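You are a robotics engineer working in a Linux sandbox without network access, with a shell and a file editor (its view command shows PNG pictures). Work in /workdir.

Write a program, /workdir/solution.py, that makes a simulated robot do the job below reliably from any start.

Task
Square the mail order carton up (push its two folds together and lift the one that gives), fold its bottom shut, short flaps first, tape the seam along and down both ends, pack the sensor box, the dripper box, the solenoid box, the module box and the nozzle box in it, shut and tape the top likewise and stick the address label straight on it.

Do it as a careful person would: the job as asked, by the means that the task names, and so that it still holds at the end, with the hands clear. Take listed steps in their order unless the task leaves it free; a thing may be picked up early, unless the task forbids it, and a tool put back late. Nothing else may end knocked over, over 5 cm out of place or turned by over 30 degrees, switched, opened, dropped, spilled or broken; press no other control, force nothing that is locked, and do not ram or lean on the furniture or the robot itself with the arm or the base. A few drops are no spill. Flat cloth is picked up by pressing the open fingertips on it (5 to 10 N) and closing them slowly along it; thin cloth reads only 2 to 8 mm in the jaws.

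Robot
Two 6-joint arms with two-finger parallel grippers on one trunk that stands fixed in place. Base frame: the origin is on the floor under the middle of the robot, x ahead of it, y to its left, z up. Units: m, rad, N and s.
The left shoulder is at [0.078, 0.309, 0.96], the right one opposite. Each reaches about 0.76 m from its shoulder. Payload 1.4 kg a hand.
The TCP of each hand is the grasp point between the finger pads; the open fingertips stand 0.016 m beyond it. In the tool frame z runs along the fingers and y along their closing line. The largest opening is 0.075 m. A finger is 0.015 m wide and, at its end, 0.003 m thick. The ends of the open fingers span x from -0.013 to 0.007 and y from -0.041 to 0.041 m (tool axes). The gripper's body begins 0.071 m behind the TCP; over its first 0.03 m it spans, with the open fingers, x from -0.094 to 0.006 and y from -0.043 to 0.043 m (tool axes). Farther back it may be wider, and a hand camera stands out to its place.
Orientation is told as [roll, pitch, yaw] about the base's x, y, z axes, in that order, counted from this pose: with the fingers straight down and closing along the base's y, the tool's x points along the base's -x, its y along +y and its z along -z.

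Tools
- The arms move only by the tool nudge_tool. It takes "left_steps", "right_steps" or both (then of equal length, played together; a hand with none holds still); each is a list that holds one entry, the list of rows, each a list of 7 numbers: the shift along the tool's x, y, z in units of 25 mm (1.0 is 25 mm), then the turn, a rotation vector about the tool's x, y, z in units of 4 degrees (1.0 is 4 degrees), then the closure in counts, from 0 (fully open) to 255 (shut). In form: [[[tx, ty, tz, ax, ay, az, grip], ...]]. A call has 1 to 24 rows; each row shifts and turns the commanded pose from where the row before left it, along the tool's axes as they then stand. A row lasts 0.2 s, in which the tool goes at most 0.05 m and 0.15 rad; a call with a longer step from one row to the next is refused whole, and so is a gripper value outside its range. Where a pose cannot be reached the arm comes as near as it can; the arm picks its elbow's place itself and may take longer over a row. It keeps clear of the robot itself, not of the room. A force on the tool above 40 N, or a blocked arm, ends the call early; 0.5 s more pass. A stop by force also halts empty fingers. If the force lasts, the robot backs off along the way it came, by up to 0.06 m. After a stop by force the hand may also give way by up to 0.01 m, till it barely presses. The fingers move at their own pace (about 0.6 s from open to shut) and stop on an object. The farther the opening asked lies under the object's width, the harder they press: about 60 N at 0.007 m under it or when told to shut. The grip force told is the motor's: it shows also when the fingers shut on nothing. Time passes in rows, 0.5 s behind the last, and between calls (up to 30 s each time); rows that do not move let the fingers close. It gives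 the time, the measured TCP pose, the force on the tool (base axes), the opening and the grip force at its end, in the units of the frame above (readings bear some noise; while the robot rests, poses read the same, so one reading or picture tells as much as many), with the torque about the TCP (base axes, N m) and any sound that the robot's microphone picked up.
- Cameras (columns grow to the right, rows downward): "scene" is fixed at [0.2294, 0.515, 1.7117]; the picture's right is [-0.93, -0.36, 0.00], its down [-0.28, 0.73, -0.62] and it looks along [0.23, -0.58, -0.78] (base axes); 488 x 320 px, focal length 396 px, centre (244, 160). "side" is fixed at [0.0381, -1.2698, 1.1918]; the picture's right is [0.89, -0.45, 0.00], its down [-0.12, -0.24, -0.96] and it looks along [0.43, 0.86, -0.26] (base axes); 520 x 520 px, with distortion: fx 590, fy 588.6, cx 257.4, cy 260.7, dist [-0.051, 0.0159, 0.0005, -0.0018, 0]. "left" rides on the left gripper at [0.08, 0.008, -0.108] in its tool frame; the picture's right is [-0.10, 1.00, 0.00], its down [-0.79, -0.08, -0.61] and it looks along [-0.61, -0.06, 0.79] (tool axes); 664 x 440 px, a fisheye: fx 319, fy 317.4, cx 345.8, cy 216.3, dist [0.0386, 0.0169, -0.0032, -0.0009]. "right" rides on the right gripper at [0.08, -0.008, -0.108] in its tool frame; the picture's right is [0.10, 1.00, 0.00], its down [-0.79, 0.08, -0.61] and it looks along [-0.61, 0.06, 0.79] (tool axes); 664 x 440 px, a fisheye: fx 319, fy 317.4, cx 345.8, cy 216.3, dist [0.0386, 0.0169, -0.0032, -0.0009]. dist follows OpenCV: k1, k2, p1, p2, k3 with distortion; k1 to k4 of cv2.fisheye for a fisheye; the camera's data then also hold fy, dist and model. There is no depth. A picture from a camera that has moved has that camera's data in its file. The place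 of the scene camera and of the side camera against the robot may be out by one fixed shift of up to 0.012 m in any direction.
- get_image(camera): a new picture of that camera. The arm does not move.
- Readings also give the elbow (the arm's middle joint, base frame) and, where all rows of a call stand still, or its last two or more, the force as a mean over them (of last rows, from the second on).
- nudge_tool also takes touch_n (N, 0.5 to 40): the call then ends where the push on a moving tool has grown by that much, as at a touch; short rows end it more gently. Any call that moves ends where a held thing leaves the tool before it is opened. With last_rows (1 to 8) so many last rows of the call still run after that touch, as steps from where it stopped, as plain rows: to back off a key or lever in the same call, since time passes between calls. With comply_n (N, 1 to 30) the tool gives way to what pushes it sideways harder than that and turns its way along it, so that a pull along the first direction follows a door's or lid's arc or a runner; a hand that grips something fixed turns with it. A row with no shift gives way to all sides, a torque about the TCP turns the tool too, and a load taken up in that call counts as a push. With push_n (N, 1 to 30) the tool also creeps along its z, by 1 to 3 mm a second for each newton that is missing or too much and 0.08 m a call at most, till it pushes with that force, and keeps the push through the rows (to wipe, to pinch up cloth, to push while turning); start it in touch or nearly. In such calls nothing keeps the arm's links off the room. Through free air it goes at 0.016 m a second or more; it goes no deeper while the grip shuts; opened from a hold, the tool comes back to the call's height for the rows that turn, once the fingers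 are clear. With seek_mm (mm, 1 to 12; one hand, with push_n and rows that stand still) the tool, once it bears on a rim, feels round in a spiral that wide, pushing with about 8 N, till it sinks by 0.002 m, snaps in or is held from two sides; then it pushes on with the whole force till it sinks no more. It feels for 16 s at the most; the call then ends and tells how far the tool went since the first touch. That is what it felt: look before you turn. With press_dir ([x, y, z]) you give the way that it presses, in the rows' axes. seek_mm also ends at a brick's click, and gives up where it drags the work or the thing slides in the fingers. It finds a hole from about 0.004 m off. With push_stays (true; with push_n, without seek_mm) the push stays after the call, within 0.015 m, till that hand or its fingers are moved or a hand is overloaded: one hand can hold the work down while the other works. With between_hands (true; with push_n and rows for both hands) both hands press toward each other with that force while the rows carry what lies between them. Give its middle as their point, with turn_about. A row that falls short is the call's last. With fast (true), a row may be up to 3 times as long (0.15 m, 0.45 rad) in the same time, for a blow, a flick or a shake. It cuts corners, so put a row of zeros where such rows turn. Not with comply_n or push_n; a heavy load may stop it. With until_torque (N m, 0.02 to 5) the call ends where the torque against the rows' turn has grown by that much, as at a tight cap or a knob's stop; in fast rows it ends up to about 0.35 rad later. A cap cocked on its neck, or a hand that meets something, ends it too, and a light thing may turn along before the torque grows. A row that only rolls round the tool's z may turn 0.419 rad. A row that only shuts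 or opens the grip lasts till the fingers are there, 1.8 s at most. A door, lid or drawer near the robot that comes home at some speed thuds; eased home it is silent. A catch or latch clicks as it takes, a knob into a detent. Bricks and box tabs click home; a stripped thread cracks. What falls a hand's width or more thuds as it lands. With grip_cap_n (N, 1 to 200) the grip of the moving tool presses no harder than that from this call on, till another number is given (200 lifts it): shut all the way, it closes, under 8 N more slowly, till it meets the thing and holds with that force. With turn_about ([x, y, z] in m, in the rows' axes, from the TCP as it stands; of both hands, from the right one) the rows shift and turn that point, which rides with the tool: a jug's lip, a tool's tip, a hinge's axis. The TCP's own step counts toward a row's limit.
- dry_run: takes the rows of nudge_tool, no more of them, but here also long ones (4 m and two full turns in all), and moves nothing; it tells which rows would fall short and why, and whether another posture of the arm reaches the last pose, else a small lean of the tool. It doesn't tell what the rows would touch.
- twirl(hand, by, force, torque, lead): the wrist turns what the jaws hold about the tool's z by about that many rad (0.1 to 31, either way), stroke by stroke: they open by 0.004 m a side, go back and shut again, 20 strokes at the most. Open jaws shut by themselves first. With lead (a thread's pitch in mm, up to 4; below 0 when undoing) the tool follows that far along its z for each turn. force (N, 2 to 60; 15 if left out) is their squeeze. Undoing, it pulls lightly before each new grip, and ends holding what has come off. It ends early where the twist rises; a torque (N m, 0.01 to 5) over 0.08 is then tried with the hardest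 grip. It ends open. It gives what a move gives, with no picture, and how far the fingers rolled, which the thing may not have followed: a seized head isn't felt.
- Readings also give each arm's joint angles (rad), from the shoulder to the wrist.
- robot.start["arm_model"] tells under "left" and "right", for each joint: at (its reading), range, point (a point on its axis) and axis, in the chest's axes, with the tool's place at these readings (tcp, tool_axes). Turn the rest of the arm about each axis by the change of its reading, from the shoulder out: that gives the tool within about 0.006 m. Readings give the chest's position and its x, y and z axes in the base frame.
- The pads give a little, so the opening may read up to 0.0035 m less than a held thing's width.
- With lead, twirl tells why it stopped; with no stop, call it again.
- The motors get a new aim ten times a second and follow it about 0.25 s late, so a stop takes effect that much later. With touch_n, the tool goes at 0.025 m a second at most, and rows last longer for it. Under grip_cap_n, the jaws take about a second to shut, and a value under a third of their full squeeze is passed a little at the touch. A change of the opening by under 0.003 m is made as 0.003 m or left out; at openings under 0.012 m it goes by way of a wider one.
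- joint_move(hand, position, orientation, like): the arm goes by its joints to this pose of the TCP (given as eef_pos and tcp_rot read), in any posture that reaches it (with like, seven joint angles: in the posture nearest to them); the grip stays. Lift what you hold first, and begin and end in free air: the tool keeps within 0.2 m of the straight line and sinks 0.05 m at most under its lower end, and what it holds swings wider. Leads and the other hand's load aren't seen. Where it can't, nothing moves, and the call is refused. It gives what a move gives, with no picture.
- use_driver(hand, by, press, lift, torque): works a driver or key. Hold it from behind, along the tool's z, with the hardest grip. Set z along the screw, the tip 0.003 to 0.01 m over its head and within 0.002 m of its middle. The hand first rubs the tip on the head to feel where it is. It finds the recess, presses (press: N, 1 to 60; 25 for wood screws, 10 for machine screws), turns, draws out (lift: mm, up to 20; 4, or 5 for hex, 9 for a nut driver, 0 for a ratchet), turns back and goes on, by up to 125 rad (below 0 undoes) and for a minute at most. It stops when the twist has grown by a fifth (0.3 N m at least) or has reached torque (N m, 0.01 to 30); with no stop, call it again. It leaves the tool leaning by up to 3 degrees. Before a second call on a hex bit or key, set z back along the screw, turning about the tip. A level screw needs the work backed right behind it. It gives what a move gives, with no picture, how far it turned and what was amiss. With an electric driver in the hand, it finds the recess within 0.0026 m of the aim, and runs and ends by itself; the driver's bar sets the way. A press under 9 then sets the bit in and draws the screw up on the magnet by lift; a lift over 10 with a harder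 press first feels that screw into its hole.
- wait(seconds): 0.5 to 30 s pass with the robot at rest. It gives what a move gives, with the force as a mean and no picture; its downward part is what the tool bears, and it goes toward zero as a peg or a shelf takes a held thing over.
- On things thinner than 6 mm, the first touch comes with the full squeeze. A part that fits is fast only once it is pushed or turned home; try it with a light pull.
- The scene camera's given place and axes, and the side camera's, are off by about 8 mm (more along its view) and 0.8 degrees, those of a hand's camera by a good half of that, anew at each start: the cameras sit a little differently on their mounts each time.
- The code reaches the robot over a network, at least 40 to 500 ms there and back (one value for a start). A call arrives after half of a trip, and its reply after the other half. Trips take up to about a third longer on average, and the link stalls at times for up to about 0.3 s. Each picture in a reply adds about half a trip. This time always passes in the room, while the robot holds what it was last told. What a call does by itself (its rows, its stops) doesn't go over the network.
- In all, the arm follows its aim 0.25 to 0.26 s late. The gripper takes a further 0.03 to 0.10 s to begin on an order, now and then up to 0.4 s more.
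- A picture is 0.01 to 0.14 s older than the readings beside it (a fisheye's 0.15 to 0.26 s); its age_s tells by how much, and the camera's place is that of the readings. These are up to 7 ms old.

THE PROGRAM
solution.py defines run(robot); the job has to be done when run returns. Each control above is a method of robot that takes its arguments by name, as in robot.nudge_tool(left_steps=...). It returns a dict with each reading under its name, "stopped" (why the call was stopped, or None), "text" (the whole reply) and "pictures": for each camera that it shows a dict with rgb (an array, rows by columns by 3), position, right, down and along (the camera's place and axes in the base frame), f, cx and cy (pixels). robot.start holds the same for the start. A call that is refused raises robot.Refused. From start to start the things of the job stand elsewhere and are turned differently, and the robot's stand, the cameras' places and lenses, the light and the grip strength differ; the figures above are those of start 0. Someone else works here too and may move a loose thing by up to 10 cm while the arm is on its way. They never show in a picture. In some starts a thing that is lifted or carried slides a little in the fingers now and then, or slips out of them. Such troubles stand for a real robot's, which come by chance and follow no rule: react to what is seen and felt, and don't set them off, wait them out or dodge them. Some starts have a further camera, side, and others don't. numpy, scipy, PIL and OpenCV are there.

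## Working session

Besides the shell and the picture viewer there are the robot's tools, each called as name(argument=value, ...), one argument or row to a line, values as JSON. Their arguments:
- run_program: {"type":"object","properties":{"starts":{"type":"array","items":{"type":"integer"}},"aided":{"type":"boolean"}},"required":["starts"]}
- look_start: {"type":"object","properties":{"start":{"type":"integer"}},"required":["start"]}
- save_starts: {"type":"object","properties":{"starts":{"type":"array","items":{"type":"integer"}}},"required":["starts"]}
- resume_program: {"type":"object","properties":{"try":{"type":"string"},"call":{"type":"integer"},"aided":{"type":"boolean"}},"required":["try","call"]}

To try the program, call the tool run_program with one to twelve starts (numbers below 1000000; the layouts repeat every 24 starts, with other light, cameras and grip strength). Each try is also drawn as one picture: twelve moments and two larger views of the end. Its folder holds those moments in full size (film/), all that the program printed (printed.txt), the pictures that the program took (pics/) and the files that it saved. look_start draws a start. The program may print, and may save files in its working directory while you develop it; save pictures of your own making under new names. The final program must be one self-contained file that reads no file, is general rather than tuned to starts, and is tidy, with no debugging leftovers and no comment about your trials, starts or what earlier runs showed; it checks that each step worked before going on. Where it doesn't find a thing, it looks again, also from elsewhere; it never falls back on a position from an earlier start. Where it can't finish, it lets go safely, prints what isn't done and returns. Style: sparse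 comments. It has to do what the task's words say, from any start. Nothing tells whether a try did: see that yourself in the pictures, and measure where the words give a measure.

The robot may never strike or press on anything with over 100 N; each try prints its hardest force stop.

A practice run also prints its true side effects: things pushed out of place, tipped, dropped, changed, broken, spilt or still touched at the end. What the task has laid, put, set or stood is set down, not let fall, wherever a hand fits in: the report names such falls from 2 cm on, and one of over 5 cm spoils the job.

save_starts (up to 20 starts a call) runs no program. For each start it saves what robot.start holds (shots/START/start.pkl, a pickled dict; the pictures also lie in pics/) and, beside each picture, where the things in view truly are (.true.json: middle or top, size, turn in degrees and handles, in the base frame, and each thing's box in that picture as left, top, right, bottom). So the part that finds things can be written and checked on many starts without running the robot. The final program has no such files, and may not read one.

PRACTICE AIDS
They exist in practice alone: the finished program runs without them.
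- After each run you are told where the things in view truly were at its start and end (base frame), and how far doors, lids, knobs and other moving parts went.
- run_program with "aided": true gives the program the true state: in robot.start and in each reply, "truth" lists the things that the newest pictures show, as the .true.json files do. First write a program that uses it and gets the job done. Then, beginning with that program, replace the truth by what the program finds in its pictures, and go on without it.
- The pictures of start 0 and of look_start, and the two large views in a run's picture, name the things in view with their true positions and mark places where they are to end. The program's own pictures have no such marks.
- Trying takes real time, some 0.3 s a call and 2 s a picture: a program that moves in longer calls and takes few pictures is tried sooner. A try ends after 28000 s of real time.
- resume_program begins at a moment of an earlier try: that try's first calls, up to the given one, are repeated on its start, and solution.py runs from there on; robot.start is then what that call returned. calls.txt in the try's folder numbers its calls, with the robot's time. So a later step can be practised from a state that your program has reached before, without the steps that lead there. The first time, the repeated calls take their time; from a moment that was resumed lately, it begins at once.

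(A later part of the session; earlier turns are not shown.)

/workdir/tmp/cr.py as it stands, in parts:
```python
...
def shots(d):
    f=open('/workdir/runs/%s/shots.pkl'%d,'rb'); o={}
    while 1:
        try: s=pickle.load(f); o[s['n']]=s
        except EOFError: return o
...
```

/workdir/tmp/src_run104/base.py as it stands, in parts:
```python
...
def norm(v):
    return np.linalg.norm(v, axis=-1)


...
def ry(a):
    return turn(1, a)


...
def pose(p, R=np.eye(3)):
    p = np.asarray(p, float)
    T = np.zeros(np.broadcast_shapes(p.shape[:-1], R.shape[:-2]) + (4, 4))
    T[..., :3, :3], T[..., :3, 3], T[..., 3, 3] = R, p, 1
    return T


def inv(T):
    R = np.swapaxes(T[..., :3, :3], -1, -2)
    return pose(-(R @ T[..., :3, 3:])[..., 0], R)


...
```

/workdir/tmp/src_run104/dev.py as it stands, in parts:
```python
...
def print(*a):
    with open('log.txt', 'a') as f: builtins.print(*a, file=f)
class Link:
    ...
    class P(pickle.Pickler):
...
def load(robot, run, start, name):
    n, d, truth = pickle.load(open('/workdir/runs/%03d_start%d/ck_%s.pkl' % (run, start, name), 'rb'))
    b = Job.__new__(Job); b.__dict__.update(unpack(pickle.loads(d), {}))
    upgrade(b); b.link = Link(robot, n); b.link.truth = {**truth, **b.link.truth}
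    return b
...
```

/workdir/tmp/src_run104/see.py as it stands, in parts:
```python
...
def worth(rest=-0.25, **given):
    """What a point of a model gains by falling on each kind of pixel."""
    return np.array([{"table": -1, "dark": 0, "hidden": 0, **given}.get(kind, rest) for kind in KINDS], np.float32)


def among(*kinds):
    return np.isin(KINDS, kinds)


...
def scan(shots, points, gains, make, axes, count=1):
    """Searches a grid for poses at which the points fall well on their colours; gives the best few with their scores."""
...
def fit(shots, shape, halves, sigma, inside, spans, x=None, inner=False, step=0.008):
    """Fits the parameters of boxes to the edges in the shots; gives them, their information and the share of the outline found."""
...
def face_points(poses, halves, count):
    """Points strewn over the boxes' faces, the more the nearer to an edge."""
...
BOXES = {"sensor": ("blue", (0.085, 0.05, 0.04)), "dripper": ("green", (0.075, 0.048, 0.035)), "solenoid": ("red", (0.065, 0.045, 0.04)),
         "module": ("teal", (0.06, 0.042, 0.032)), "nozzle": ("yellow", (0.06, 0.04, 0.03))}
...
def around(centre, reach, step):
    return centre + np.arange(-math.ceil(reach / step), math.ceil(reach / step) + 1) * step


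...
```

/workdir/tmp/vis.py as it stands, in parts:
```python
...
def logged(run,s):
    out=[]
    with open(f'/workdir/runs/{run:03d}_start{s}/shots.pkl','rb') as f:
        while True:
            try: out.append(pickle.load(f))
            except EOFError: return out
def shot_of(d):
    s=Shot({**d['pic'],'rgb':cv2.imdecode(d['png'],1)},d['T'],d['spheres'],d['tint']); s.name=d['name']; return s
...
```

```bash
cd /workdir && cat > tmp/h1.py <<'E'
import sys,glob,re; sys.path.insert(0,'/workdir/tmp')
from vis import *
from builtins import print
out=[]
for p in sorted(glob.glob('/workdir/runs/*/shots.pkl')):
    run,s=map(int,re.findall(r'(\d+)_start(\d+)',p)[0])
    if run<76: continue
    L=logged(run,s)
    for d,e in zip(L,L[1:]):
        if d['name']=='left' and d.get('holds',[None])[0] in BOXES and d.get('grasp') is not None: out.append((run,s,d,e))
pickle.dump(out,open('/workdir/tmp/held.pkl','wb')); print(len(out))
E
python3 tmp/h1.py; cat > tmp/h2.py <<'E'
import sys,time; sys.path.insert(0,'/workdir/tmp')
from vis import *
from builtins import print
def find_held(shots,name,half,tool,grasp):
    colour=BOXES[name][0]; P=inv(grasp)
    def moved(x): return tool@pose(P[:3,3]+x[...,[0,0,1]]*[1,0,1],ry(x[...,2])@P[:3,:3])
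    gains=worth(-0.4,white=0.35,grey=0.2,**{colour:0.5})
    starts=[x for x,_ in scan(shots,face_points([np.eye(4)],[half],100),gains,moved,[around(0,0.04,0.008)]*2+[around(0,1.4,0.2)],2)]
    finds=[]
    for x0 in [np.zeros(3)]+starts:
        x,_,share=fit(shots,lambda x:moved(x0+x)[None],half[None],(0.008,0.008,0.15),among(colour,'white'),(0.008,0.004,0.002),step=0.005)
        finds.append((x0+x,share))
    return finds,moved
if __name__=='__main__':
    H=pickle.load(open('/workdir/tmp/held.pkl','rb')); R=[]; t=time.time()
    for run,s,d,e in H:
        name=d['holds'][0]; half=d['things'][name][1]; shots=[shot_of(d),shot_of(e)]
        finds,moved=find_held(shots,name,half,d['tools']['left'],d['grasp'])
        R.append(finds)
    pickle.dump(R,open('/workdir/tmp/held2.pkl','wb')); print((time.time()-t)/len(H))
    X=np.array([np.r_[f[0][0],f[0][1]] for f in R]); print(np.percentile(X,[1,5,25,50,75,95,99],axis=0))
    for i,((run,s,d,e),f) in enumerate(zip(H,R)):
        if f[0][1]<0.45 or norm(f[0][0][:2])>0.008 or abs(f[0][0][2])>0.2: print(i,run,s,d['n'],d['holds'][0],*['%s %.2f'%((x*[1e3,1e3,57]).round(),sh) for x,sh in f])
E
python3 tmp/h2.py
```

```text
760
0.08880019470265037
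[[-0.003 -0.005 -0.076  0.   ]
 [-0.002 -0.003 -0.047  0.   ]
 [-0.    -0.001 -0.021  0.143]
 [ 0.001  0.    -0.004  0.3  ]
 [ 0.002  0.001  0.001  0.533]
 [ 0.005  0.003  0.018  0.684]
 [ 0.006  0.005  0.032  0.714]]
1 85 1 115 nozzle [ 1.  1. -1.] 0.30 [-46. -46. -11.] 0.00 [-0.  4. -3.] 0.40
2 85 1 132 dripper [-4.  0.  1.] 0.18 [-36.  14.  20.] 0.00 [-36. -22.  14.] 0.00
4 85 10 117 solenoid [0. 0. 0.] 0.14 [-46. -18.  57.] 0.00 [-46. -28.  31.] 0.00
5 85 10 134 nozzle [ 1.  1. -0.] 0.30 [-46. -16.  37.] 0.00 [-46.   6.  37.] 0.00
6 85 10 151 dripper [-2. -1.  0.] 0.14 [-22.   2.  20.] 0.00 [-36.  10.  26.] 0.00
7 85 11 105 dripper [1. 0. 0.] 0.30 [  1.  46. -89.] 0.40 [  6.  30. -89.] 0.33
8 85 11 120 module [1. 0. 0.] 0.12 [ -7.  42. -83.] 0.14 [ -1.  20. -77.] 0.14
9 85 12 131 sensor [ 3. -0.  3.] 0.18 [  8.  16. -45.] 0.32 [ 15.  -6. -82.] 0.16
10 85 12 145 module [1. 0. 0.] 0.11 [-46. -14.  37.] 0.00 [-46. -10.  20.] 0.00
12 85 13 107 dripper [-2. -1. -0.] 0.18 [-38.   4.  40.] 0.00 [-22.  -8.  37.] 0.00
13 85 14 109 nozzle [ 0. -2.  0.] 0.25 [-46.  12.  -3.] 0.00 [-30.  -4.   0.] 0.00
14 85 14 123 dripper [-3. -1.  2.] 0.27 [ -9. -18.  37.] 0.12 [-17.  -3.  29.] 0.12
15 85 14 138 module [-1. -0. -0.] 0.11 [ -2.   2. -46.] 0.00 [  8. -11. -83.] 0.08
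17 85 15 104 module [-0. -0. -0.] 0.12 [  2.   2. -26.] 0.12 [  5.   6. -89.] 0.25
19 85 15 133 dripper [-3. -4. -2.] 0.33 [-38.   4.  29.] 0.25 [-17. -13.  28.] 0.33
20 85 16 107 solenoid [-0. -1. -0.] 0.11 [-46. -10.  17.] 0.00 [-44.  14.  37.] 0.00
21 85 16 124 module [1. 0. 0.] 0.20 [ -2.  14. -20.] 0.25 [-6. -4. 48.] 0.00
22 85 16 142 dripper [ 1.  3. -3.] 0.41 [-48.  -8.   8.] 0.04 [-47.   3. -14.] 0.05
25 85 17 137 module [1. 0. 0.] 0.22 [  9.  -4. -83.] 0.18 [-1. 10. 23.] 0.22
27 85 3 114 solenoid [-1. -1. -0.] 0.00 [-36.   8.  40.] 0.00 [-18.  10.  71.] 0.00
28 85 3 133 sensor [ 6.  1. -2.] 0.29 [-26. -28.  -6.] 0.00 [ 10. -10. -54.] 0.17
32 85 7 106 solenoid [1. 0. 0.] 0.14 [-18.  -6.  40.] 0.00 [  5.  -6. -74.] 0.08
37 90 4 591 module [ 1.  0. -0.] 0.25 [  7. -29.   2.] 0.12 [-10. -13.   8.] 0.17
38 90 4 605 module [ 2.  1. -1.] 0.20 [-4. -6.  3.] 0.00 [ -6. -27.  27.] 0.17
39 90 4 610 module [ 2.  1. -1.] 0.25 [ 6.  6. 11.] 0.33 [  6.   5. -14.] 0.05
40 90 4 625 nozzle [ 0. -1.  0.] 0.40 [-33. -35.  37.] 0.14 [-24. -28.  14.] 0.00
41 90 4 631 nozzle [ 0. -1.  0.] 0.33 [  3.   2. -31.] 0.27 [  1.  -3. -48.] 0.14
43 90 4 649 sensor [-1.  3. -2.] 0.14 [10.  8.  0.] 0.00 [-10.   6.   3.] 0.00
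48 91 25 103 sensor [-2. -2. -1.] 0.00 [-19.  -7.  22.] 0.07 [-6. -2.  3.] 0.00
49 91 25 119 nozzle [-3. -2. -2.] 0.25 [-14.  10.  -0.] 0.14 [ 2. -8.  0.] 0.14
50 91 25 135 dripper [-0. -3.  0.] 0.25 [-14. -28.  37.] 0.18 [-12. -14.  20.] 0.19
51 91 25 155 solenoid [-0. -0.  0.] 0.22 [-22. -14.  86.] 0.00 [-10. -40. -88.] 0.00
53 91 27 119 nozzle [0. 0. 0.] 0.00 [-42.  16.  31.] 0.08 [-30.   4.  34.] 0.00
54 91 27 136 sensor [0. 0. 0.] 0.00 [-12.  -4.   3.] 0.00 [  2. -14.   3.] 0.00
58 91 27 622 nozzle [ 1. -4. -2.] 0.36 [-29. -19.  25.] 0.15 [-46.   6.  66.] 0.00
59 91 27 628 nozzle [-1.  2. -1.] 0.27 [-42.  28.  34.] 0.00 [-28.  12.  34.] 0.00
61 91 27 649 sensor [ 2. -1. -0.] 0.11 [13. 17.  6.] 0.00 [24. 14. 31.] 0.00
62 91 27 666 dripper [ 1. -1.  0.] 0.09 [ -2.  22. -64.] 0.39 [  4.   4. -60.] 0.50
63 91 27 671 dripper [ 0. -0.  0.] 0.10 [40. 44. 26.] 0.00 [32. 46. 48.] 0.00
64 91 27 687 solenoid [-0.  0.  0.] 0.00 [-33.  -5. -27.] 0.28 [-37.  -5. -10.] 0.15
65 91 27 693 solenoid [ 1. -1.  0.] 0.00 [9. 9. 3.] 0.07 [18. -4. 20.] 0.00
66 91 31 109 solenoid [-0. -0. -0.] 0.00 [-32.   6.  37.] 0.00 [  1.  -4. -43.] 0.12
67 91 31 127 dripper [-0. -1.  1.] 0.33 [-44. -16.   3.] 0.00 [-46.   2.  -3.] 0.00
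68 91 31 531 module [ 1.  1. -3.] 0.23 [  4. -30.  20.] 0.10 [-15. -23.  -9.] 0.08
69 91 31 537 module [0. 0. 0.] 0.00 [-2.  0.  3.] 0.00 [ 0. 12. 29.] 0.00
70 91 31 552 nozzle [-1. -0.  0.] 0.11 [-32. -24.  17.] 0.00 [-28. -26.  43.] 0.10
71 91 31 557 nozzle [-0. -1.  0.] 0.25 [ -0.   2. -43.] 0.10 [ 0. -3. -5.] 0.09
73 91 31 580 sensor [0. 0. 0.] 0.00 [ 6. 18. -9.] 0.00 [ 10.   2. -14.] 0.00
76 91 31 611 solenoid [ 1. -1.  1.] 0.33 [-15. -19.  -1.] 0.09 [  4. -20.   7.] 0.14
77 91 31 615 solenoid [ 2. -3.  0.] 0.22 [10.  2. -2.] 0.14 [10.  4. 20.] 0.33
78 91 34 124 nozzle [0. 0. 0.] 0.00 [-34. -28.  40.] 0.00 [-22. -34.  43.] 0.00
79 91 34 140 dripper [-3. -0.  0.] 0.17 [-46. -14.  20.] 0.00 [-46.  -2.  40.] 0.00
80 91 34 638 module [ 1.  0. -0.] 0.00 [-30.  31.   9.] 0.24 [-43.  31.  73.] 0.27
81 91 34 644 module [ 1.  1. -1.] 0.25 [-3. 20. 11.] 0.18 [-6.  4.  6.] 0.00
82 91 34 658 nozzle [ 3. -5. -1.] 0.40 [-14. -34.  26.] 0.14 [-12. -10.  33.] 0.15
83 91 34 664 nozzle [ 3. -4.  2.] 0.36 [  4.   2. -17.] 0.40 [-8. -2. 86.] 0.00
84 91 34 681 sensor [-1. -0.  1.] 0.22 [-43.  31.  10.] 0.29 [-43.  39. -13.] 0.30
85 91 34 687 sensor [-1.  1. -1.] 0.25 [ 8. 14.  8.] 0.00 [-6. 12.  0.] 0.00
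88 91 34 722 solenoid [ 1.  1. -1.] 0.18 [-40.  37.  17.] 0.20 [-39.  47. -12.] 0.38
89 91 34 726 solenoid [0. 0. 0.] 0.00 [-10.  24.   6.] 0.00 [8. 6. 6.] 0.08
90 91 35 111 dripper [ 2.  2. -0.] 0.36 [  2.  38. -83.] 0.45 [ -1.  11. -32.] 0.40
91 91 35 125 module [ 0.  0. -0.] 0.25 [ -9.  37. -83.] 0.25 [-12.  46. -31.] 0.25
92 91 35 537 module [ 2.  1. -1.] 0.20 [-20.  45. -60.] 0.40 [-13.  29. -58.] 0.36
94 91 35 559 nozzle [-1. -0.  0.] 0.12 [-42.  26.  34.] 0.00 [-38. -22.  17.] 0.00
95 91 35 563 nozzle [-1. -0. -1.] 0.25 [-38.  20.  31.] 0.00 [-46.  46. -40.] 0.00
97 91 35 585 sensor [0. 0. 0.] 0.00 [-6. 38.  3.] 0.00 [-18.  38. -29.] 0.00
98 91 35 599 dripper [-2. -1.  1.] 0.12 [-27. -22. -19.] 0.20 [-38.   8.  26.] 0.07
99 91 35 605 dripper [-1. -0.  1.] 0.14 [-10.  46.  48.] 0.00 [-5. 10.  2.] 0.14
100 91 35 620 solenoid [-0.  0. -0.] 0.25 [-20.   8.   0.] 0.00 [  4. -22.  16.] 0.11
101 91 35 625 solenoid [0. 0. 0.] 0.00 [ 6.  6. -7.] 0.00 [-17.  44. -66.] 0.14
102 91 36 128 sensor [2. 2. 2.] 0.40 [ -1.  16. -11.] 0.44 [-44. -22.   0.] 0.00
103 91 36 146 module [1. 0. 0.] 0.11 [-46. -20.  23.] 0.00 [-46. -10.  66.] 0.00
104 91 36 163 nozzle [ 0. -4.  2.] 0.25 [-44.   6.  37.] 0.08 [-28. -34.  26.] 0.00
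105 91 36 599 module [-0. -0.  0.] 0.12 [-47. -37. -39.] 0.12 [-28. -32.  -9.] 0.13
106 91 36 605 module [-0.  0. -0.] 0.14 [ 4.  6. -6.] 0.00 [ 8. 12. 17.] 0.00
109 91 36 642 sensor [-1.  1. -1.] 0.42 [-14. -35. -15.] 0.06 [-40. -18. -20.] 0.09
110 91 36 648 sensor [0. 0. 0.] 0.00 [18. 12. 34.] 0.00 [ 2. 10.  3.] 0.00
113 91 36 685 solenoid [ 1.  1. -1.] 0.40 [-45. -38. -60.] 0.22 [-40. -32. -35.] 0.20
114 91 36 691 solenoid [ 1.  1. -1.] 0.25 [ 7. 14. -9.] 0.07 [16. 13. 25.] 0.10
115 91 37 124 dripper [ 2.  2. -1.] 0.40 [-34. -26.  29.] 0.00 [-46. -14.  54.] 0.00
119 91 37 595 nozzle [ 0. -1.  1.] 0.09 [-22. -33.   8.] 0.23 [-13. -34.  26.] 0.12
120 91 37 601 nozzle [-0. -0.  0.] 0.20 [  0.   0. -63.] 0.13 [  1.   9. -27.] 0.25
122 91 37 620 sensor [0. 0. 0.] 0.00 [10.  4. -3.] 0.00 [-6.  4.  6.] 0.00
127 91 40 125 dripper [ 3.  1. -2.] 0.15 [-46.  -8.   9.] 0.00 [-44.  -0.  25.] 0.00
128 91 40 528 module [0. 0. 0.] 0.00 [  4. -46.  -6.] 0.00 [  4. -38. -77.] 0.00
129 91 40 534 module [-1. -1.  0.] 0.14 [-12.  10.   6.] 0.00 [1. 0. 5.] 0.14
130 91 40 550 nozzle [-1. -0.  0.] 0.10 [-34. -33.  21.] 0.00 [ -2.   2. -57.] 0.09
131 91 40 556 nozzle [-0. -2.  0.] 0.25 [ -2.   4. -49.] 0.25 [-5.  4. 13.] 0.25
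132 91 40 572 sensor [-1.  1. -0.] 0.40 [-18. -26.   9.] 0.00 [-18. -24.  29.] 0.00
133 91 40 576 sensor [ 0. -0. -0.] 0.12 [11.  9.  6.] 0.05 [ 6.  2. 26.] 0.00
136 91 40 611 solenoid [-1.  1. -1.] 0.25 [ -2. -40.   0.] 0.00 [  0. -34. -26.] 0.00
137 91 40 617 solenoid [ 1.  2. -1.] 0.40 [  6.   9. -12.] 0.25 [ 4. 10. 18.] 0.33
138 91 42 102 nozzle [0. 0. 0.] 0.00 [-44.  24.  14.] 0.03 [-30.  12.  11.] 0.03
139 91 42 118 module [-3. -3. -1.] 0.11 [-42.   4.  43.] 0.07 [-44. -16.  28.] 0.00
141 91 42 529 module [ 2.  0. -1.] 0.30 [  5. -30.   7.] 0.08 [  0. -38.  29.] 0.00
143 91 42 550 nozzle [ 2. -2.  1.] 0.18 [-22. -32.  17.] 0.00 [-24. -31.  35.] 0.10
144 91 42 556 nozzle [ 2. -3.  1.] 0.42 [  4.   4. -27.] 0.42 [  4. -10. -62.] 0.35
146 91 42 578 sensor [ 5. -2.  0.] 0.20 [12.  6.  2.] 0.08 [  9.   0. -13.] 0.07
147 91 42 595 dripper [ 1.  2. -1.] 0.42 [ 6. 13. -0.] 0.09 [ 18. -34.  69.] 0.50
148 91 42 601 dripper [ 2.  1. -1.] 0.36 [ 7. 11. -3.] 0.08 [11. -2. -9.] 0.00
149 91 42 616 solenoid [-0. -0.  0.] 0.14 [ -3. -18.   3.] 0.08 [-18.  -8.  34.] 0.15
150 91 42 621 solenoid [-0.  0. -0.] 0.14 [  8.   1. -14.] 0.20 [12.  4.  9.] 0.00
151 91 43 100 nozzle [1. 0. 0.] 0.22 [-44. -20.  34.] 0.00 [-28. -30.  34.] 0.00
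154 91 43 145 dripper [-0.  1. -0.] 0.33 [-2.  8. 19.] 0.33 [  9.  -8. -74.] 0.18
155 91 43 542 module [ 2. -1. -5.] 0.09 [-38.  46.  26.] 0.10 [  8. -38.   3.] 0.17
156 91 43 546 module [-0. -0.  0.] 0.14 [ -6.  16. -20.] 0.00 [ 4.  4. 13.] 0.09
157 91 43 561 nozzle [-1. -1. -0.] 0.08 [-28. -20.  29.] 0.20 [-13. -33.  28.] 0.08
158 91 43 564 nozzle [-1. -1.  0.] 0.25 [ -1.   2. -49.] 0.12 [-12.   6.  88.] 0.00
159 91 43 595 sensor [-2. -1. -1.] 0.36 [-14.   6.  -8.] 0.18 [ 13. -21.  -3.] 0.14
160 91 43 601 sensor [-1. -1.  1.] 0.12 [-14.   8.  -3.] 0.14 [ 2. -8. -3.] 0.08
161 91 43 616 dripper [ 1. -6. -6.] 0.44 [-13.   3.  -1.] 0.29 [  5. -12.  -4.] 0.45
162 91 43 621 dripper [ 4. -4.  0.] 0.33 [  8.  -1. -14.] 0.18 [14.  4.  4.] 0.27
163 91 43 638 solenoid [ 1. -0. -0.] 0.36 [  4. -33. -26.] 0.22 [-18. -17. -28.] 0.20
164 91 43 644 solenoid [ 1.  1. -1.] 0.30 [20. -0. 55.] 0.13 [24.  0. 23.] 0.18
165 91 44 102 nozzle [6. 3. 0.] 0.38 [ -6.  44. -31.] 0.50 [  1.  26. -24.] 0.62
166 91 44 117 module [ 0.  0. -0.] 0.00 [  7.   5. -69.] 0.24 [ 10.   1. -45.] 0.38
168 91 44 525 module [ 1.  2. -1.] 0.36 [-42.  30.  -0.] 0.15 [-46.  24. -46.] 0.25
170 91 44 594 nozzle [0. 0. 0.] 0.00 [ 8. -4. 43.] 0.00 [ 6. -2. 60.] 0.00
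174 91 44 636 sensor [ 4. -1. -0.] 0.30 [10. 34. 14.] 0.00 [20. 17. 23.] 0.05
175 91 44 652 dripper [-2. -1.  1.] 0.11 [-42.  30.  -3.] 0.14 [-18.   6.   2.] 0.09
176 91 44 658 dripper [0. 0. 0.] 0.00 [-32.  38.   6.] 0.00 [-10.  42.  54.] 0.00
177 91 44 673 solenoid [ 1.  1. -1.] 0.33 [-16.   4.   6.] 0.00 [-30.  18.   0.] 0.00
179 91 46 105 sensor [ 1.  4. -1.] 0.33 [ 34.  26. -51.] 0.06 [32. 26. -0.] 0.00
180 91 46 146 dripper [ 5.  0. -7.] 0.32 [15. 46. 79.] 0.08 [15. 26. 89.] 0.46
184 95 25 122 nozzle [-1. -2. -5.] 0.30 [-46.  28.  29.] 0.00 [-46.  28.  71.] 0.00
185 95 25 137 dripper [-1. -2. -1.] 0.14 [-10. -30.  37.] 0.15 [ -9.  -5. -17.] 0.21
186 95 25 152 solenoid [0. 0. 0.] 0.00 [ -8. -20.  25.] 0.12 [ -4. -14.   9.] 0.20
188 95 34 130 nozzle [0. 0. 0.] 0.00 [44. 12. 20.] 0.00 [ 46.  44. -77.] 0.00
189 95 34 146 dripper [-1. -2.  1.] 0.23 [-46. -12.  23.] 0.00 [-30. -24.  17.] 0.00
190 95 46 109 sensor [-4. -4. -3.] 0.31 [-44.  -0.  37.] 0.20 [ 32.   6. -31.] 0.12
194 98 49 120 nozzle [-2. -2.  1.] 0.14 [-14.  10.  -3.] 0.14 [-19.  39.  37.] 0.17
197 98 49 541 module [ 2.  2. -1.] 0.20 [-47.  19.   5.] 0.13 [  2. -22.   9.] 0.00
198 98 49 545 module [ 1. -1.  0.] 0.25 [-27.  44. -83.] 0.25 [ 3.  5. 11.] 0.30
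200 98 49 565 nozzle [ 2. -1.  1.] 0.42 [ -4.  44. -74.] 0.40 [  2.  30. -86.] 0.40
201 98 49 580 sensor [0. 0. 0.] 0.00 [-44.  34.   3.] 0.00 [-22.  14.   9.] 0.00
202 98 49 585 sensor [0. 0. 0.] 0.00 [-3. -3.  3.] 0.14 [-2. 18. 14.] 0.00
203 98 49 601 dripper [-2. -1.  1.] 0.14 [-29.  25.   2.] 0.00 [-20.  15.  30.] 0.15
204 98 49 605 dripper [1. 0. 1.] 0.12 [-42.  46.   3.] 0.14 [-7. 41. 45.] 0.00
207 98 50 102 dripper [ 2.  1. -0.] 0.38 [ 13.  -9. -78.] 0.26 [ 20. -42. -88.] 0.00
208 98 50 569 module [ 4.  2. -2.] 0.25 [-49.   3. -35.] 0.15 [-47.  14. -60.] 0.08
209 98 50 574 module [ 1.  0. -0.] 0.14 [-12.  12.   9.] 0.00 [ 6. -4.  7.] 0.14
210 98 50 609 nozzle [ 4. -4.  1.] 0.33 [-29. -35.  25.] 0.20 [-23. -34.   9.] 0.14
213 98 50 634 sensor [ 6. -0. -1.] 0.33 [  8. -29. -86.] 0.33 [13. 10. -3.] 0.00
216 98 50 670 solenoid [ 1. -1.  1.] 0.33 [  1. -16. -15.] 0.24 [ 13. -21.  49.] 0.16
217 98 50 676 solenoid [ 1. -1.  1.] 0.25 [  4.   8. -17.] 0.00 [12.  8. 11.] 0.00
218 98 52 104 nozzle [0. 0. 0.] 0.00 [-9. -5.  2.] 0.00 [-43. -19. -89.] 0.10
219 98 52 121 solenoid [-0. -0. -0.] 0.00 [-36.   8.  40.] 0.00 [-8.  2. 10.] 0.14
220 98 52 139 dripper [-1. -2.  1.] 0.22 [-30.   4.  26.] 0.00 [-30.  30. -63.] 0.00
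221 98 52 155 sensor [ 3. -0. -1.] 0.24 [20.  6. 31.] 0.24 [ -1. -22. -88.] 0.43
222 98 52 562 module [ 0.  0. -0.] 0.25 [-16. -18.  11.] 0.00 [  6. -34.   6.] 0.00
223 98 52 568 module [ 0.  0. -0.] 0.25 [-21.  45. -61.] 0.25 [-20.  37. -43.] 0.27
226 98 52 603 sensor [ 3. -3. -0.] 0.12 [  1.  46. -60.] 0.43 [  4.  30. -54.] 0.45
227 98 52 607 sensor [ 4. -3. -0.] 0.25 [  0.  42. -48.] 0.00 [  4.  26. -43.] 0.00
230 98 52 645 solenoid [ 1. -0. -0.] 0.33 [-34.  46.  66.] 0.00 [14. -8. 52.] 0.13
231 98 52 649 solenoid [ 1. -1. -1.] 0.33 [ 9.  5. -3.] 0.08 [12.  5. 25.] 0.11
232 98 53 147 solenoid [-2. -2. -1.] 0.10 [-32.   6.  32.] 0.14 [-18.  10. -60.] 0.11
233 98 53 162 module [0. 0. 0.] 0.00 [ -1.  22. -83.] 0.14 [ -7.  44. -89.] 0.14
235 98 53 280 dripper [2. 1. 0.] 0.11 [  5.  26. -83.] 0.25 [ -7.  36. -60.] 0.25
236 98 53 688 module [ 1.  1. -1.] 0.25 [-46. -10. -18.] 0.10 [-45. -32.   0.] 0.36
238 98 53 709 nozzle [ 1.  1. -1.] 0.27 [-46. -22.  11.] 0.00 [-30. -34.   6.] 0.00
239 98 53 713 nozzle [ 1.  2. -1.] 0.33 [  6.  11. -86.] 0.36 [  1.  26. -80.] 0.33
241 98 53 733 sensor [0. 0. 0.] 0.00 [12. 22.  6.] 0.00 [14. 34. 14.] 0.00
244 98 53 767 solenoid [0. 0. 0.] 0.00 [-46.  44.  11.] 0.00 [-48.  48.  90.] 0.12
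245 98 53 771 solenoid [-1. -0.  0.] 0.14 [ 7.  5. -0.] 0.08 [-14.  38.  31.] 0.00
246 98 54 108 dripper [-1. -0. -1.] 0.17 [-18. -12.  40.] 0.09 [-40.   6.  40.] 0.05
247 98 54 123 module [1. 0. 0.] 0.20 [-40. -24.  29.] 0.00 [-14. -40.  31.] 0.00
250 98 54 594 sensor [-2. -1.  1.] 0.30 [-48.  30.   4.] 0.11 [ -6. -12.  48.] 0.00
251 98 54 600 sensor [0. 0. 0.] 0.00 [-6. -6.  9.] 0.00 [  0.  10. -11.] 0.00
252 98 54 616 dripper [-1. -1. -1.] 0.12 [-12.   3.  37.] 0.07 [-18.  -6.  60.] 0.14
253 98 54 622 dripper [-3. -3. -3.] 0.00 [-8.  6.  3.] 0.00 [ -1.   5. -14.] 0.14
255 98 54 645 solenoid [ 1. -1. -0.] 0.14 [ 9.  7. -0.] 0.08 [  6.   4. -28.] 0.05
256 98 56 119 solenoid [0. 0. 0.] 0.00 [ 10. -22. -80.] 0.00 [-14.  -4.  34.] 0.00
257 98 56 136 nozzle [0. 0. 0.] 0.00 [-16. -12.  29.] 0.11 [-14.  -1.   6.] 0.25
258 98 56 154 module [ 0.  0. -0.] 0.14 [-44. -14.  -9.] 0.00 [-46.  14.  -9.] 0.00
259 98 56 171 dripper [-1.  0. -0.] 0.33 [-9.  6. 13.] 0.18 [ -8. -10.  40.] 0.00
260 98 56 575 module [-1. -0.  0.] 0.14 [-45.  15.  -9.] 0.07 [-49.  10. -30.] 0.21
261 98 56 581 module [-0. -0.  0.] 0.14 [  2.   6. -14.] 0.00 [-3.  7.  1.] 0.14
264 98 56 816 sensor [ 1.  0. -0.] 0.17 [ -1.  10. -54.] 0.22 [ -2.  10. -83.] 0.00
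265 98 56 833 sensor [-1. -0.  0.] 0.11 [-48.   5. -13.] 0.17 [-47.  10. -24.] 0.16
266 98 56 839 sensor [0. 0. 0.] 0.00 [-6. -2.  9.] 0.00 [-2. 10. -3.] 0.00
267 98 56 855 dripper [-0. -0.  0.] 0.12 [ -9. -37. -10.] 0.00 [-14. -10.  80.] 0.00
< truncated lines 191-350 >
...  -0. -54.] 0.37
505 101 89 638 sensor [ 2. -2. -1.] 0.15 [  9.   4. -14.] 0.05 [11.  7.  2.] 0.05
509 101 89 679 solenoid [ 4.  1. -2.] 0.17 [ -4.  30. -63.] 0.15 [ -1.  14. -68.] 0.10
510 103 102 108 dripper [1. 1. 0.] 0.38 [-17.  -4.  28.] 0.09 [1. 0. 0.] 0.38
511 103 102 123 module [0. 0. 0.] 0.20 [-40. -12.  57.] 0.00 [-38. -26.  31.] 0.00
512 103 102 511 module [ 0.  0. -0.] 0.20 [-20. -36. -12.] 0.06 [-52. -31. -38.] 0.31
513 103 102 515 module [ 0.  0. -0.] 0.14 [ 4.  6. -6.] 0.00 [ 6.  4. 17.] 0.22
517 103 102 569 sensor [0. 0. 0.] 0.00 [12.  8. -0.] 0.00 [10.  0. 26.] 0.00
520 103 102 606 solenoid [-1.  1. -0.] 0.33 [-18. -12.  26.] 0.15 [-14.  -4.   6.] 0.00
521 103 102 610 solenoid [-1.  1. -0.] 0.25 [7. 9. 3.] 0.08 [12.  2. 34.] 0.00
522 103 106 100 sensor [-2. -1.  0.] 0.22 [-46. -14.   6.] 0.00 [-46.  -2.  29.] 0.00
523 103 106 116 nozzle [0. 0. 0.] 0.00 [-47. -18.  30.] 0.10 [-47.  -7.   8.] 0.15
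525 103 106 564 module [ 0.  0. -0.] 0.00 [-31.   5.   1.] 0.18 [-39.  10.  82.] 0.07
526 103 106 570 module [0. 0. 0.] 0.00 [-10.  10.   6.] 0.00 [ 2. -4.  6.] 0.00
527 103 106 584 nozzle [-0. -2.  1.] 0.00 [-42. -27.  26.] 0.11 [-45. -17.   3.] 0.07
528 103 106 589 nozzle [-4. -3. -2.] 0.33 [-12. -12.  28.] 0.08 [-9. -0.  4.] 0.36
529 103 106 606 sensor [-1. -1. -4.] 0.33 [-36.  26.   2.] 0.10 [-39.  21. -28.] 0.21
530 103 106 611 sensor [0. 0. 0.] 0.00 [ 7. 11.  3.] 0.05 [10. -2. -6.] 0.00
533 103 106 648 solenoid [ 2. -1.  0.] 0.36 [-41.  13. -15.] 0.33 [-46.  17. -41.] 0.18
534 103 106 653 solenoid [ 2. -0. -0.] 0.36 [ 10.   3. -23.] 0.12 [8. 8. 5.] 0.14
535 103 107 104 dripper [ 0.  1. -0.] 0.27 [ -0.  14. -17.] 0.22 [  5.  -6. -63.] 0.12
536 103 107 119 module [1. 0. 0.] 0.11 [  5.   3. -77.] 0.14 [  0.   9. -15.] 0.14
537 103 107 541 module [-2. -2. -1.] 0.00 [-44.  34.  11.] 0.16 [-36.  41. -14.] 0.17
538 103 107 545 module [0. 0. 0.] 0.00 [-10.  10.   3.] 0.00 [14. -2. 34.] 0.00
539 103 107 563 nozzle [ 1. -2.  1.] 0.36 [-26. -36.  11.] 0.00 [ -8. -42.  83.] 0.00
540 103 107 569 nozzle [ 1. -4.  1.] 0.40 [ 3.  2. 23.] 0.36 [ -0.   8. -37.] 0.25
541 103 107 586 sensor [0. 0. 0.] 0.00 [  3. -27.  14.] 0.11 [-14.  -4.   5.] 0.08
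542 103 107 592 sensor [0. 0. 0.] 0.00 [-14.   6.   6.] 0.00 [ 2. -6.  0.] 0.00
543 103 107 607 dripper [-2. -1.  1.] 0.12 [-17. -10.  19.] 0.15 [-24. -24.  43.] 0.00
544 103 107 613 dripper [-2. -1.  1.] 0.12 [ 6.  4. -9.] 0.00 [14.  5. 17.] 0.00
545 103 107 630 solenoid [ 0.  0. -0.] 0.33 [ 13. -41.  -5.] 0.04 [-14.   4.   9.] 0.00
546 103 107 636 solenoid [ 2.  1. -1.] 0.00 [  8.   4. -14.] 0.07 [16.  9. 20.] 0.08
547 103 109 105 dripper [ 2.  2. -1.] 0.43 [-28.   0.  37.] 0.00 [-34.  12.   9.] 0.00
548 103 109 535 module [-0. -0.  0.] 0.12 [  7. -33.   0.] 0.07 [ -6. -26.  88.] 0.08
549 103 109 540 module [ 0.  0. -0.] 0.14 [8. 4. 3.] 0.00 [  3.   9. -14.] 0.00
550 103 109 557 nozzle [-0.  1. -1.] 0.22 [-28. -40.  26.] 0.00 [-26. -34.  10.] 0.20
551 103 109 562 nozzle [ 0.  0. -0.] 0.33 [  3.   2. -26.] 0.33 [  1.   0. -60.] 0.22
552 103 109 578 sensor [-0.  1. -1.] 0.42 [-11.  -5.  43.] 0.08 [  0. -33.  26.] 0.25
553 103 109 582 sensor [0. 0. 0.] 0.00 [ 8. 10.  3.] 0.00 [ 2. -4.  3.] 0.00
554 103 109 597 dripper [-2. -1.  1.] 0.11 [ 12. -51.   8.] 0.14 [ -2. -41.  -8.] 0.22
555 103 109 603 dripper [-1. -0.  1.] 0.14 [ 6. 12. -3.] 0.00 [-2.  2. 14.] 0.00
557 103 109 624 solenoid [ 3.  2. -1.] 0.40 [  0.  13. -59.] 0.21 [10. 12. -3.] 0.06
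559 103 111 124 module [-1. -1. -0.] 0.00 [-43.  -3.  36.] 0.03 [-47.   4.   0.] 0.05
560 103 111 139 dripper [ 1.  2. -1.] 0.40 [ 12. -16. -78.] 0.17 [ 0.  6. 17.] 0.25
561 103 111 673 module [ 2.  1. -1.] 0.00 [-22. -13.   2.] 0.44 [ 13. -30.   5.] 0.06
562 103 111 677 module [-1. -0.  0.] 0.14 [  0.  10. -14.] 0.00 [-10.   8.   3.] 0.00
566 103 111 717 sensor [-1.  1. -0.] 0.00 [  4.  12. -11.] 0.00 [-6. -2. 11.] 0.00
567 103 111 733 dripper [-1. -1.  1.] 0.09 [-46. -40. -40.] 0.00 [ -6. -14.  54.] 0.00
568 103 111 739 dripper [-1. -1.  1.] 0.12 [-6.  0.  6.] 0.00 [ -4.  16. -20.] 0.00
570 103 111 760 solenoid [ 2. -1. -1.] 0.40 [  9.   6. -16.] 0.18 [11.  9.  3.] 0.14
572 103 90 133 module [-1.  1. -0.] 0.20 [-46.  12.  48.] 0.00 [-46.  10.  31.] 0.00
573 103 90 150 dripper [-1. -0. -0.] 0.18 [-14. -14.  40.] 0.00 [-8.  4. 10.] 0.11
574 103 91 118 nozzle [ 1.  1. -0.] 0.22 [-46. -24.  29.] 0.00 [-22. -36.  34.] 0.00
578 103 91 579 module [ 4.  2. -2.] 0.19 [-32.  45.  20.] 0.24 [-25.  46.  39.] 0.12
579 103 91 583 module [0. 0. 0.] 0.00 [-12.  16.   9.] 0.00 [  4. -12.   6.] 0.00
582 103 91 618 sensor [-3. -4. -0.] 0.36 [-16.   8.   1.] 0.22 [  2. -10.  -0.] 0.05
583 103 91 624 sensor [-2. -4. -0.] 0.25 [-16.   8.  -0.] 0.25 [ 4. -2. -8.] 0.04
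586 103 91 658 solenoid [0. 0. 0.] 0.00 [-14.   6.   3.] 0.00 [  6. -14.  11.] 0.00
587 103 91 662 solenoid [ 0. -0. -0.] 0.12 [  4.   7. -14.] 0.08 [15.  8. 20.] 0.00
588 103 92 102 sensor [ 0.  0. -0.] 0.30 [-3. -5. -8.] 0.30 [ -1. -41. -60.] 0.19
590 103 92 138 module [ 7. -4.  0.] 0.23 [  4.  33. -83.] 0.52 [  6.  40. -59.] 0.57
592 103 92 559 module [ 1.  0. -2.] 0.33 [-47.  37.  -1.] 0.15 [-39.  25. -17.] 0.10
594 103 92 579 nozzle [ 1. -2. -1.] 0.25 [-22. -18.  31.] 0.00 [-35. -27.  34.] 0.18
595 103 92 584 nozzle [ 1.  0. -0.] 0.27 [  1.  30. -88.] 0.33 [-46.  32.  31.] 0.00
596 103 92 600 sensor [-0. -0.  0.] 0.30 [-36.   7.  32.] 0.13 [-21.   2.  51.] 0.13
597 103 92 606 sensor [-0.  1. -0.] 0.14 [10. 33. 32.] 0.14 [13. 22. 31.] 0.00
598 103 92 620 dripper [-1. -0.  0.] 0.22 [-43.  17.  -1.] 0.14 [-10. -10.   3.] 0.09
599 103 92 626 dripper [-0. -0.  0.] 0.12 [-46.  46.  11.] 0.00 [-26.  22.   6.] 0.00
602 103 93 101 solenoid [0. 0. 0.] 0.14 [-20.  -2.  37.] 0.00 [ -1.  15. -18.] 0.14
603 103 93 117 nozzle [0. 0. 0.] 0.00 [-46.   8.  28.] 0.00 [-46. -22.  12.] 0.08
606 103 93 172 module [0. 0. 0.] 0.00 [-14. -12.  31.] 0.12 [-10.  -4.   6.] 0.17
607 103 93 573 module [ 5.  2. -2.] 0.31 [ -1.  17. -69.] 0.36 [  4. -10. -75.] 0.29
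609 103 93 594 nozzle [ 8. -2. -1.] 0.56 [  7.   4. -42.] 0.53 [  9.  -2. -66.] 0.48
612 103 93 617 sensor [-1. -0.  1.] 0.14 [  0.  20. -14.] 0.00 [-14.   8.   9.] 0.00
613 103 93 633 dripper [ 0.  0. -0.] 0.22 [-16.  -6.   6.] 0.17 [  8. -25.   7.] 0.18
614 103 93 637 dripper [ 1.  0. -0.] 0.25 [10. 12.  3.] 0.00 [13. -4. -6.] 0.00
615 103 93 652 solenoid [ 0.  2. -2.] 0.33 [  9. -27. -10.] 0.18 [ 19. -23.  35.] 0.12
616 103 93 657 solenoid [ 1.  2. -1.] 0.36 [11. 10.  8.] 0.14 [ 10.  -1. -18.] 0.05
617 103 94 113 sensor [-1.  2. -1.] 0.33 [  3.  34. -86.] 0.25 [-10.   6.  54.] 0.00
618 103 94 129 dripper [ 1. -1.  1.] 0.33 [  6.  13. -84.] 0.30 [ -3.  46. -89.] 0.33
619 103 94 146 nozzle [-1. -1.  0.] 0.25 [-19.  46. -77.] 0.25 [-10.  29. -89.] 0.25
621 103 94 560 module [-1. -1. -2.] 0.25 [-40.   4.   5.] 0.08 [-46. -10. -17.] 0.00
622 103 94 564 module [-0. -0.  0.] 0.14 [-16.  14.   9.] 0.00 [ 7.  2. 16.] 0.00
623 103 94 593 nozzle [-2. -3.  2.] 0.14 [-34.  16.  31.] 0.00 [ -5. -11.  34.] 0.12
624 103 94 609 nozzle [ 0.  1. -1.] 0.36 [-36. -16.  26.] 0.10 [-22. -27.  28.] 0.09
625 103 94 614 nozzle [ 0.  0. -0.] 0.25 [-34.   6.  28.] 0.00 [ -2.  30. -83.] 0.33
626 103 94 630 sensor [-3. -3. -3.] 0.27 [-40.  28.   6.] 0.17 [-22.  10.   6.] 0.17
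627 103 94 635 sensor [0. 0. 0.] 0.00 [ 2. 10. 14.] 0.00 [-24.  38. -14.] 0.00
628 103 94 650 dripper [-0. -0.  0.] 0.12 [-38.  26.  -0.] 0.21 [-22.  10.   3.] 0.18
629 103 94 656 dripper [ 1. -1.  1.] 0.33 [ 7.  1. -6.] 0.17 [ 8.  6. 17.] 0.42
631 103 94 676 solenoid [ 2.  0. -1.] 0.30 [ 10.  -2. -14.] 0.00 [ -9.  28. -63.] 0.12
632 103 95 158 module [-2. -3. -1.] 0.10 [-46. -10.  52.] 0.00 [-46. -24.  28.] 0.00
633 103 95 175 dripper [ 1. -1.  1.] 0.33 [-22.  -6.  37.] 0.00 [ 15. -21. -78.] 0.14
635 103 95 205 module [-0. -0. -0.] 0.11 [ -8. -14.  40.] 0.00 [ -0.  -2. -46.] 0.00
636 103 95 614 module [ 5.  2. -2.] 0.35 [-39. -10. -54.] 0.05 [-6. -4. -0.] 0.31
637 103 95 620 module [0. 0. 0.] 0.00 [-2. -2.  3.] 0.00 [10. -2. 26.] 0.00
638 103 95 636 nozzle [-0. -2.  0.] 0.23 [-22. -19.  24.] 0.29 [ -7. -36.  36.] 0.09
639 103 95 641 nozzle [-1.  1. -1.] 0.33 [  1.   4. -31.] 0.08 [-13.   3.   9.] 0.08
640 103 95 670 sensor [ 1. -6. -4.] 0.42 [ -8. -12.   3.] 0.44 [-45.  -7. -63.] 0.00
641 103 95 675 sensor [0. 0. 0.] 0.00 [ 6.  8. -9.] 0.00 [ 6. -6. 17.] 0.00
642 103 95 691 dripper [-1. -2.  1.] 0.25 [-9. -2. -0.] 0.27 [-40. -10. -24.] 0.10
643 103 95 695 dripper [1. 1. 1.] 0.10 [-5.  7.  1.] 0.25 [ 8. -1. 18.] 0.17
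644 103 95 714 solenoid [-1.  1. -0.] 0.11 [-46. -42.  -0.] 0.03 [11. -4. 14.] 0.04
645 103 95 720 solenoid [-0. -1.  1.] 0.20 [ 6.  2. -9.] 0.00 [12.  6. 14.] 0.08
646 103 97 97 sensor [ 1. -0. -5.] 0.38 [ 1.  9. 19.] 0.31 [ -6. -42. -88.] 0.00
650 104 120 597 module [ 2.  1. -1.] 0.27 [-23. -25.  -9.] 0.07 [-45. -37.  29.] 0.14
651 104 120 616 nozzle [-2. -2.  1.] 0.12 [ 11. -36. -87.] 0.05 [-20. -40.  17.] 0.00
654 104 120 671 solenoid [ 1.  0. -0.] 0.22 [-44. -12. -34.] 0.00 [-44. -28. -11.] 0.00
655 104 122 563 module [ 1.  2. -1.] 0.30 [-43.  33. -59.] 0.27 [-35.  12. -31.] 0.18
656 104 122 578 nozzle [-4. -4. -2.] 0.33 [-47.  20.  26.] 0.15 [-47.  12.   8.] 0.16
658 104 122 610 dripper [-1. -0.  0.] 0.14 [-49.  39.  -0.] 0.06 [-45.  42. -31.] 0.13
659 104 122 628 solenoid [0. 0. 0.] 0.00 [-47.  29. -32.] 0.19 [-45.  24. -10.] 0.11
660 104 123 563 module [ 1.  0. -0.] 0.14 [-45.   7. -24.] 0.04 [-30.  12.  -0.] 0.08
661 104 123 580 nozzle [ 2. -1.  0.] 0.00 [ 14.  14. -23.] 0.16 [ 12.   7. -48.] 0.20
664 104 123 632 solenoid [ 1. -1.  0.] 0.33 [-45.  16. -29.] 0.12 [-46.  17. -52.] 0.13
665 104 124 619 module [0. 0. 0.] 0.00 [ -2. -30.   9.] 0.00 [-39.   1.   6.] 0.08
666 104 124 638 nozzle [-2. -2. -1.] 0.17 [-44. -14.  14.] 0.00 [-44. -19.  35.] 0.13
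669 104 124 690 solenoid [ 8. -4.  1.] 0.58 [  9. -12. -67.] 0.54 [ -8.  44. -60.] 0.53
670 104 125 564 module [ 0.  0. -0.] 0.00 [-8. -6.  0.] 0.00 [ 18. -33.   1.] 0.14
671 104 125 580 nozzle [ 0. -2.  2.] 0.11 [-33. -32.  -2.] 0.18 [-35. -30.  28.] 0.20
673 104 125 612 dripper [-1. -0.  1.] 0.14 [-10.   0.   0.] 0.00 [ 15. -16.  28.] 0.08
674 104 125 628 solenoid [ 0. -0.  0.] 0.00 [ 4. -7.  2.] 0.00 [ 14. -15.  47.] 0.11
675 104 127 560 module [ 0. -1. -3.] 0.25 [-34. -13. -29.] 0.19 [-37. -14. -10.] 0.17
676 104 127 575 nozzle [-0. -1.  0.] 0.00 [-47. -18.  14.] 0.04 [-50. -21.  34.] 0.09
677 104 127 594 sensor [-1. -1. -3.] 0.42 [-28. -10. -11.] 0.05 [-45.  24. -18.] 0.06
678 104 127 612 dripper [-1. -1.  1.] 0.14 [-41.   4.  -1.] 0.26 [-41.  28. -26.] 0.10
686 104 129 551 nozzle [-1.  0. -0.] 0.18 [-24. -38.  11.] 0.15 [-48. -24.  15.] 0.17
687 104 129 567 sensor [-2. -1.  1.] 0.14 [-14.  -4.   5.] 0.08 [-26.  -8.  -9.] 0.00
689 104 129 603 solenoid [ 2. -0. -0.] 0.40 [-25. -11. -15.] 0.07 [  8. -24.  59.] 0.28
690 104 132 535 module [0. 0. 0.] 0.00 [  4. -46.  -6.] 0.08 [ 20. -44. -32.] 0.10
691 104 132 552 nozzle [-0. -1. -1.] 0.12 [-11. -45.  11.] 0.19 [-15. -38. -17.] 0.07
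692 104 132 569 sensor [-2. -1.  1.] 0.14 [-10.  -2.   6.] 0.00 [ -2. -38.  -6.] 0.04
693 104 132 610 dripper [ 2. -2.  1.] 0.09 [ 12. -16. -62.] 0.60 [ 10. -10. -62.] 0.55
694 104 132 627 solenoid [-1.  1. -0.] 0.14 [ 12. -48.  -5.] 0.14 [ -4. -28.  68.] 0.00
695 104 134 563 module [ 3.  1. -1.] 0.08 [ 13. -22.   1.] 0.14 [-12.  -2.   3.] 0.09
696 104 134 579 nozzle [ 1. -0. -3.] 0.43 [-28. -16.  26.] 0.18 [-11. -44.  41.] 0.29
697 104 134 596 sensor [-3. -4. -4.] 0.25 [  4. -16.   2.] 0.13 [-20.   6.   3.] 0.24
698 104 134 614 dripper [ 1.  0. -0.] 0.27 [  3. -14.   2.] 0.16 [ 11. -28.   9.] 0.11
699 104 134 628 solenoid [ 0.  2. -2.] 0.33 [ 18. -15.  29.] 0.21 [  6. -27.  -8.] 0.17
704 104 136 617 solenoid [-1.  1. -1.] 0.12 [ -8. -33. -10.] 0.18 [ 12. -26.  50.] 0.10
705 104 137 541 module [ 1.  1. -0.] 0.12 [-32.  -2.   6.] 0.18 [-10. -20.   6.] 0.18
706 104 137 556 nozzle [ 2. -3. -2.] 0.38 [-30. -16.  29.] 0.10 [-46.  -4.  80.] 0.08
707 104 137 589 sensor [-3. -3. -3.] 0.25 [-26.  14.   6.] 0.23 [ -2. -10.   5.] 0.23
710 107 139 576 module [ 1.  0. -0.] 0.00 [-48.  23.  10.] 0.25 [-43.  26. -19.] 0.37
711 107 139 593 nozzle [-2. -2. -4.] 0.23 [-26. -18.  29.] 0.25 [-19.  -1.  36.] 0.20
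712 107 139 631 sensor [-1. -2.  2.] 0.09 [-46.  38.  -6.] 0.20 [-19.  13.  -8.] 0.21
713 107 139 646 dripper [ 4. -5.  1.] 0.29 [-44.  46.  -4.] 0.21 [ 3. -7. -3.] 0.29
714 107 139 665 solenoid [ 0. -0. -0.] 0.12 [-45.  44.   3.] 0.02 [  6. -46. -38.] 0.17
716 107 141 620 nozzle [ 5. -1. -0.] 0.35 [  8.  -1. -77.] 0.43 [-18. -30.  26.] 0.08
717 107 141 636 sensor [-0.  0. -0.] 0.40 [-18.   0.   5.] 0.17 [ -6. -12.   3.] 0.18
719 107 141 673 solenoid [ 3.  1. -2.] 0.00 [ 14.  33. -47.] 0.60 [ 16.  24. -69.] 0.56
722 107 142 612 sensor [0. 0. 0.] 0.00 [-38. -24. -14.] 0.00 [-6. -6.  3.] 0.07
725 107 143 588 module [ 6.  3. -2.] 0.24 [-14.  -8.   6.] 0.27 [-26.   2.   6.] 0.31
726 107 143 606 nozzle [-2. -1.  0.] 0.10 [-47.  -3.  26.] 0.27 [-44.  18.  31.] 0.09
727 107 143 624 sensor [-2. -2. -2.] 0.40 [-40. -38.   3.] 0.00 [-15. -38. -14.] 0.00
729 107 143 657 solenoid [-0.  0. -0.] 0.14 [  5. -48. -58.] 0.27 [ 23. -32.  22.] 0.18
730 107 145 575 module [-1. -1.  1.] 0.14 [  2. -30.  -3.] 0.23 [ -5. -14.  19.] 0.27
732 107 145 607 sensor [0. 0. 0.] 0.00 [ 3. -5.  2.] 0.06 [-9.  7.  2.] 0.14
733 107 145 626 dripper [ 1.  0. -1.] 0.15 [-10.   2.  -6.] 0.12 [  7. -11.  -3.] 0.42
734 107 145 642 solenoid [ 2. -2.  1.] 0.18 [  8.  -4. -74.] 0.54 [  3.  21. -62.] 0.32
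735 107 150 563 module [ 0. -0.  0.] 0.00 [-12. -26. -14.] 0.08 [-10. -34.   3.] 0.10
736 107 150 580 nozzle [ 1.  1. -1.] 0.30 [-44. -21.   9.] 0.15 [-39. -21.  36.] 0.08
739 107 150 630 solenoid [-2.  1. -1.] 0.25 [-18. -23.  -0.] 0.07 [  6. -38.   4.] 0.13
740 107 154 533 module [0. 0. 0.] 0.00 [  1. -25.   3.] 0.10 [-26.  -0.  -0.] 0.15
741 107 154 548 nozzle [0. 0. 0.] 0.00 [-44.  26.  37.] 0.00 [-27.   7.  30.] 0.14
742 107 154 564 sensor [-2. -1. -3.] 0.36 [-44.  28.   6.] 0.21 [  2. -12.  -2.] 0.18
744 107 154 599 solenoid [-1. -0.  0.] 0.11 [-30. -11. -32.] 0.18 [-44.   9. -18.] 0.06
746 107 155 558 nozzle [-0. -3.  1.] 0.17 [-40. -28.  27.] 0.00 [-29. -29.   8.] 0.25
747 107 155 575 sensor [-2. -1.  1.] 0.12 [-47.  33.   0.] 0.13 [-48.  40. -28.] 0.21
748 107 155 590 dripper [-3. -4. -3.] 0.13 [-14.   2.   3.] 0.08 [-13. -14.  25.] 0.08
749 107 155 606 solenoid [ 1. -1.  0.] 0.33 [-18.   4.  -0.] 0.08 [-11. -17.  18.] 0.08
750 107 157 513 module [0. 0. 0.] 0.00 [-42. -21. -16.] 0.15 [-49. -26. -41.] 0.15
751 107 157 534 nozzle [ 1.  1. -0.] 0.27 [-39. -31.  15.] 0.13 [-40. -28.  -3.] 0.09
754 107 157 581 solenoid [-0.  1. -1.] 0.40 [-46. -33. -33.] 0.12 [-46. -43.  -9.] 0.04
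755 107 159 545 module [ 6.  3. -2.] 0.22 [-47.  37.   6.] 0.08 [-47.  28. -16.] 0.20
756 107 159 561 nozzle [ 0.  0. -0.] 0.36 [-32. -30.  34.] 0.00 [-20. -37.   6.] 0.11
758 107 159 591 dripper [-1.  0. -0.] 0.12 [  2. -36.   3.] 0.17 [ -2. -10. -85.] 0.36
```

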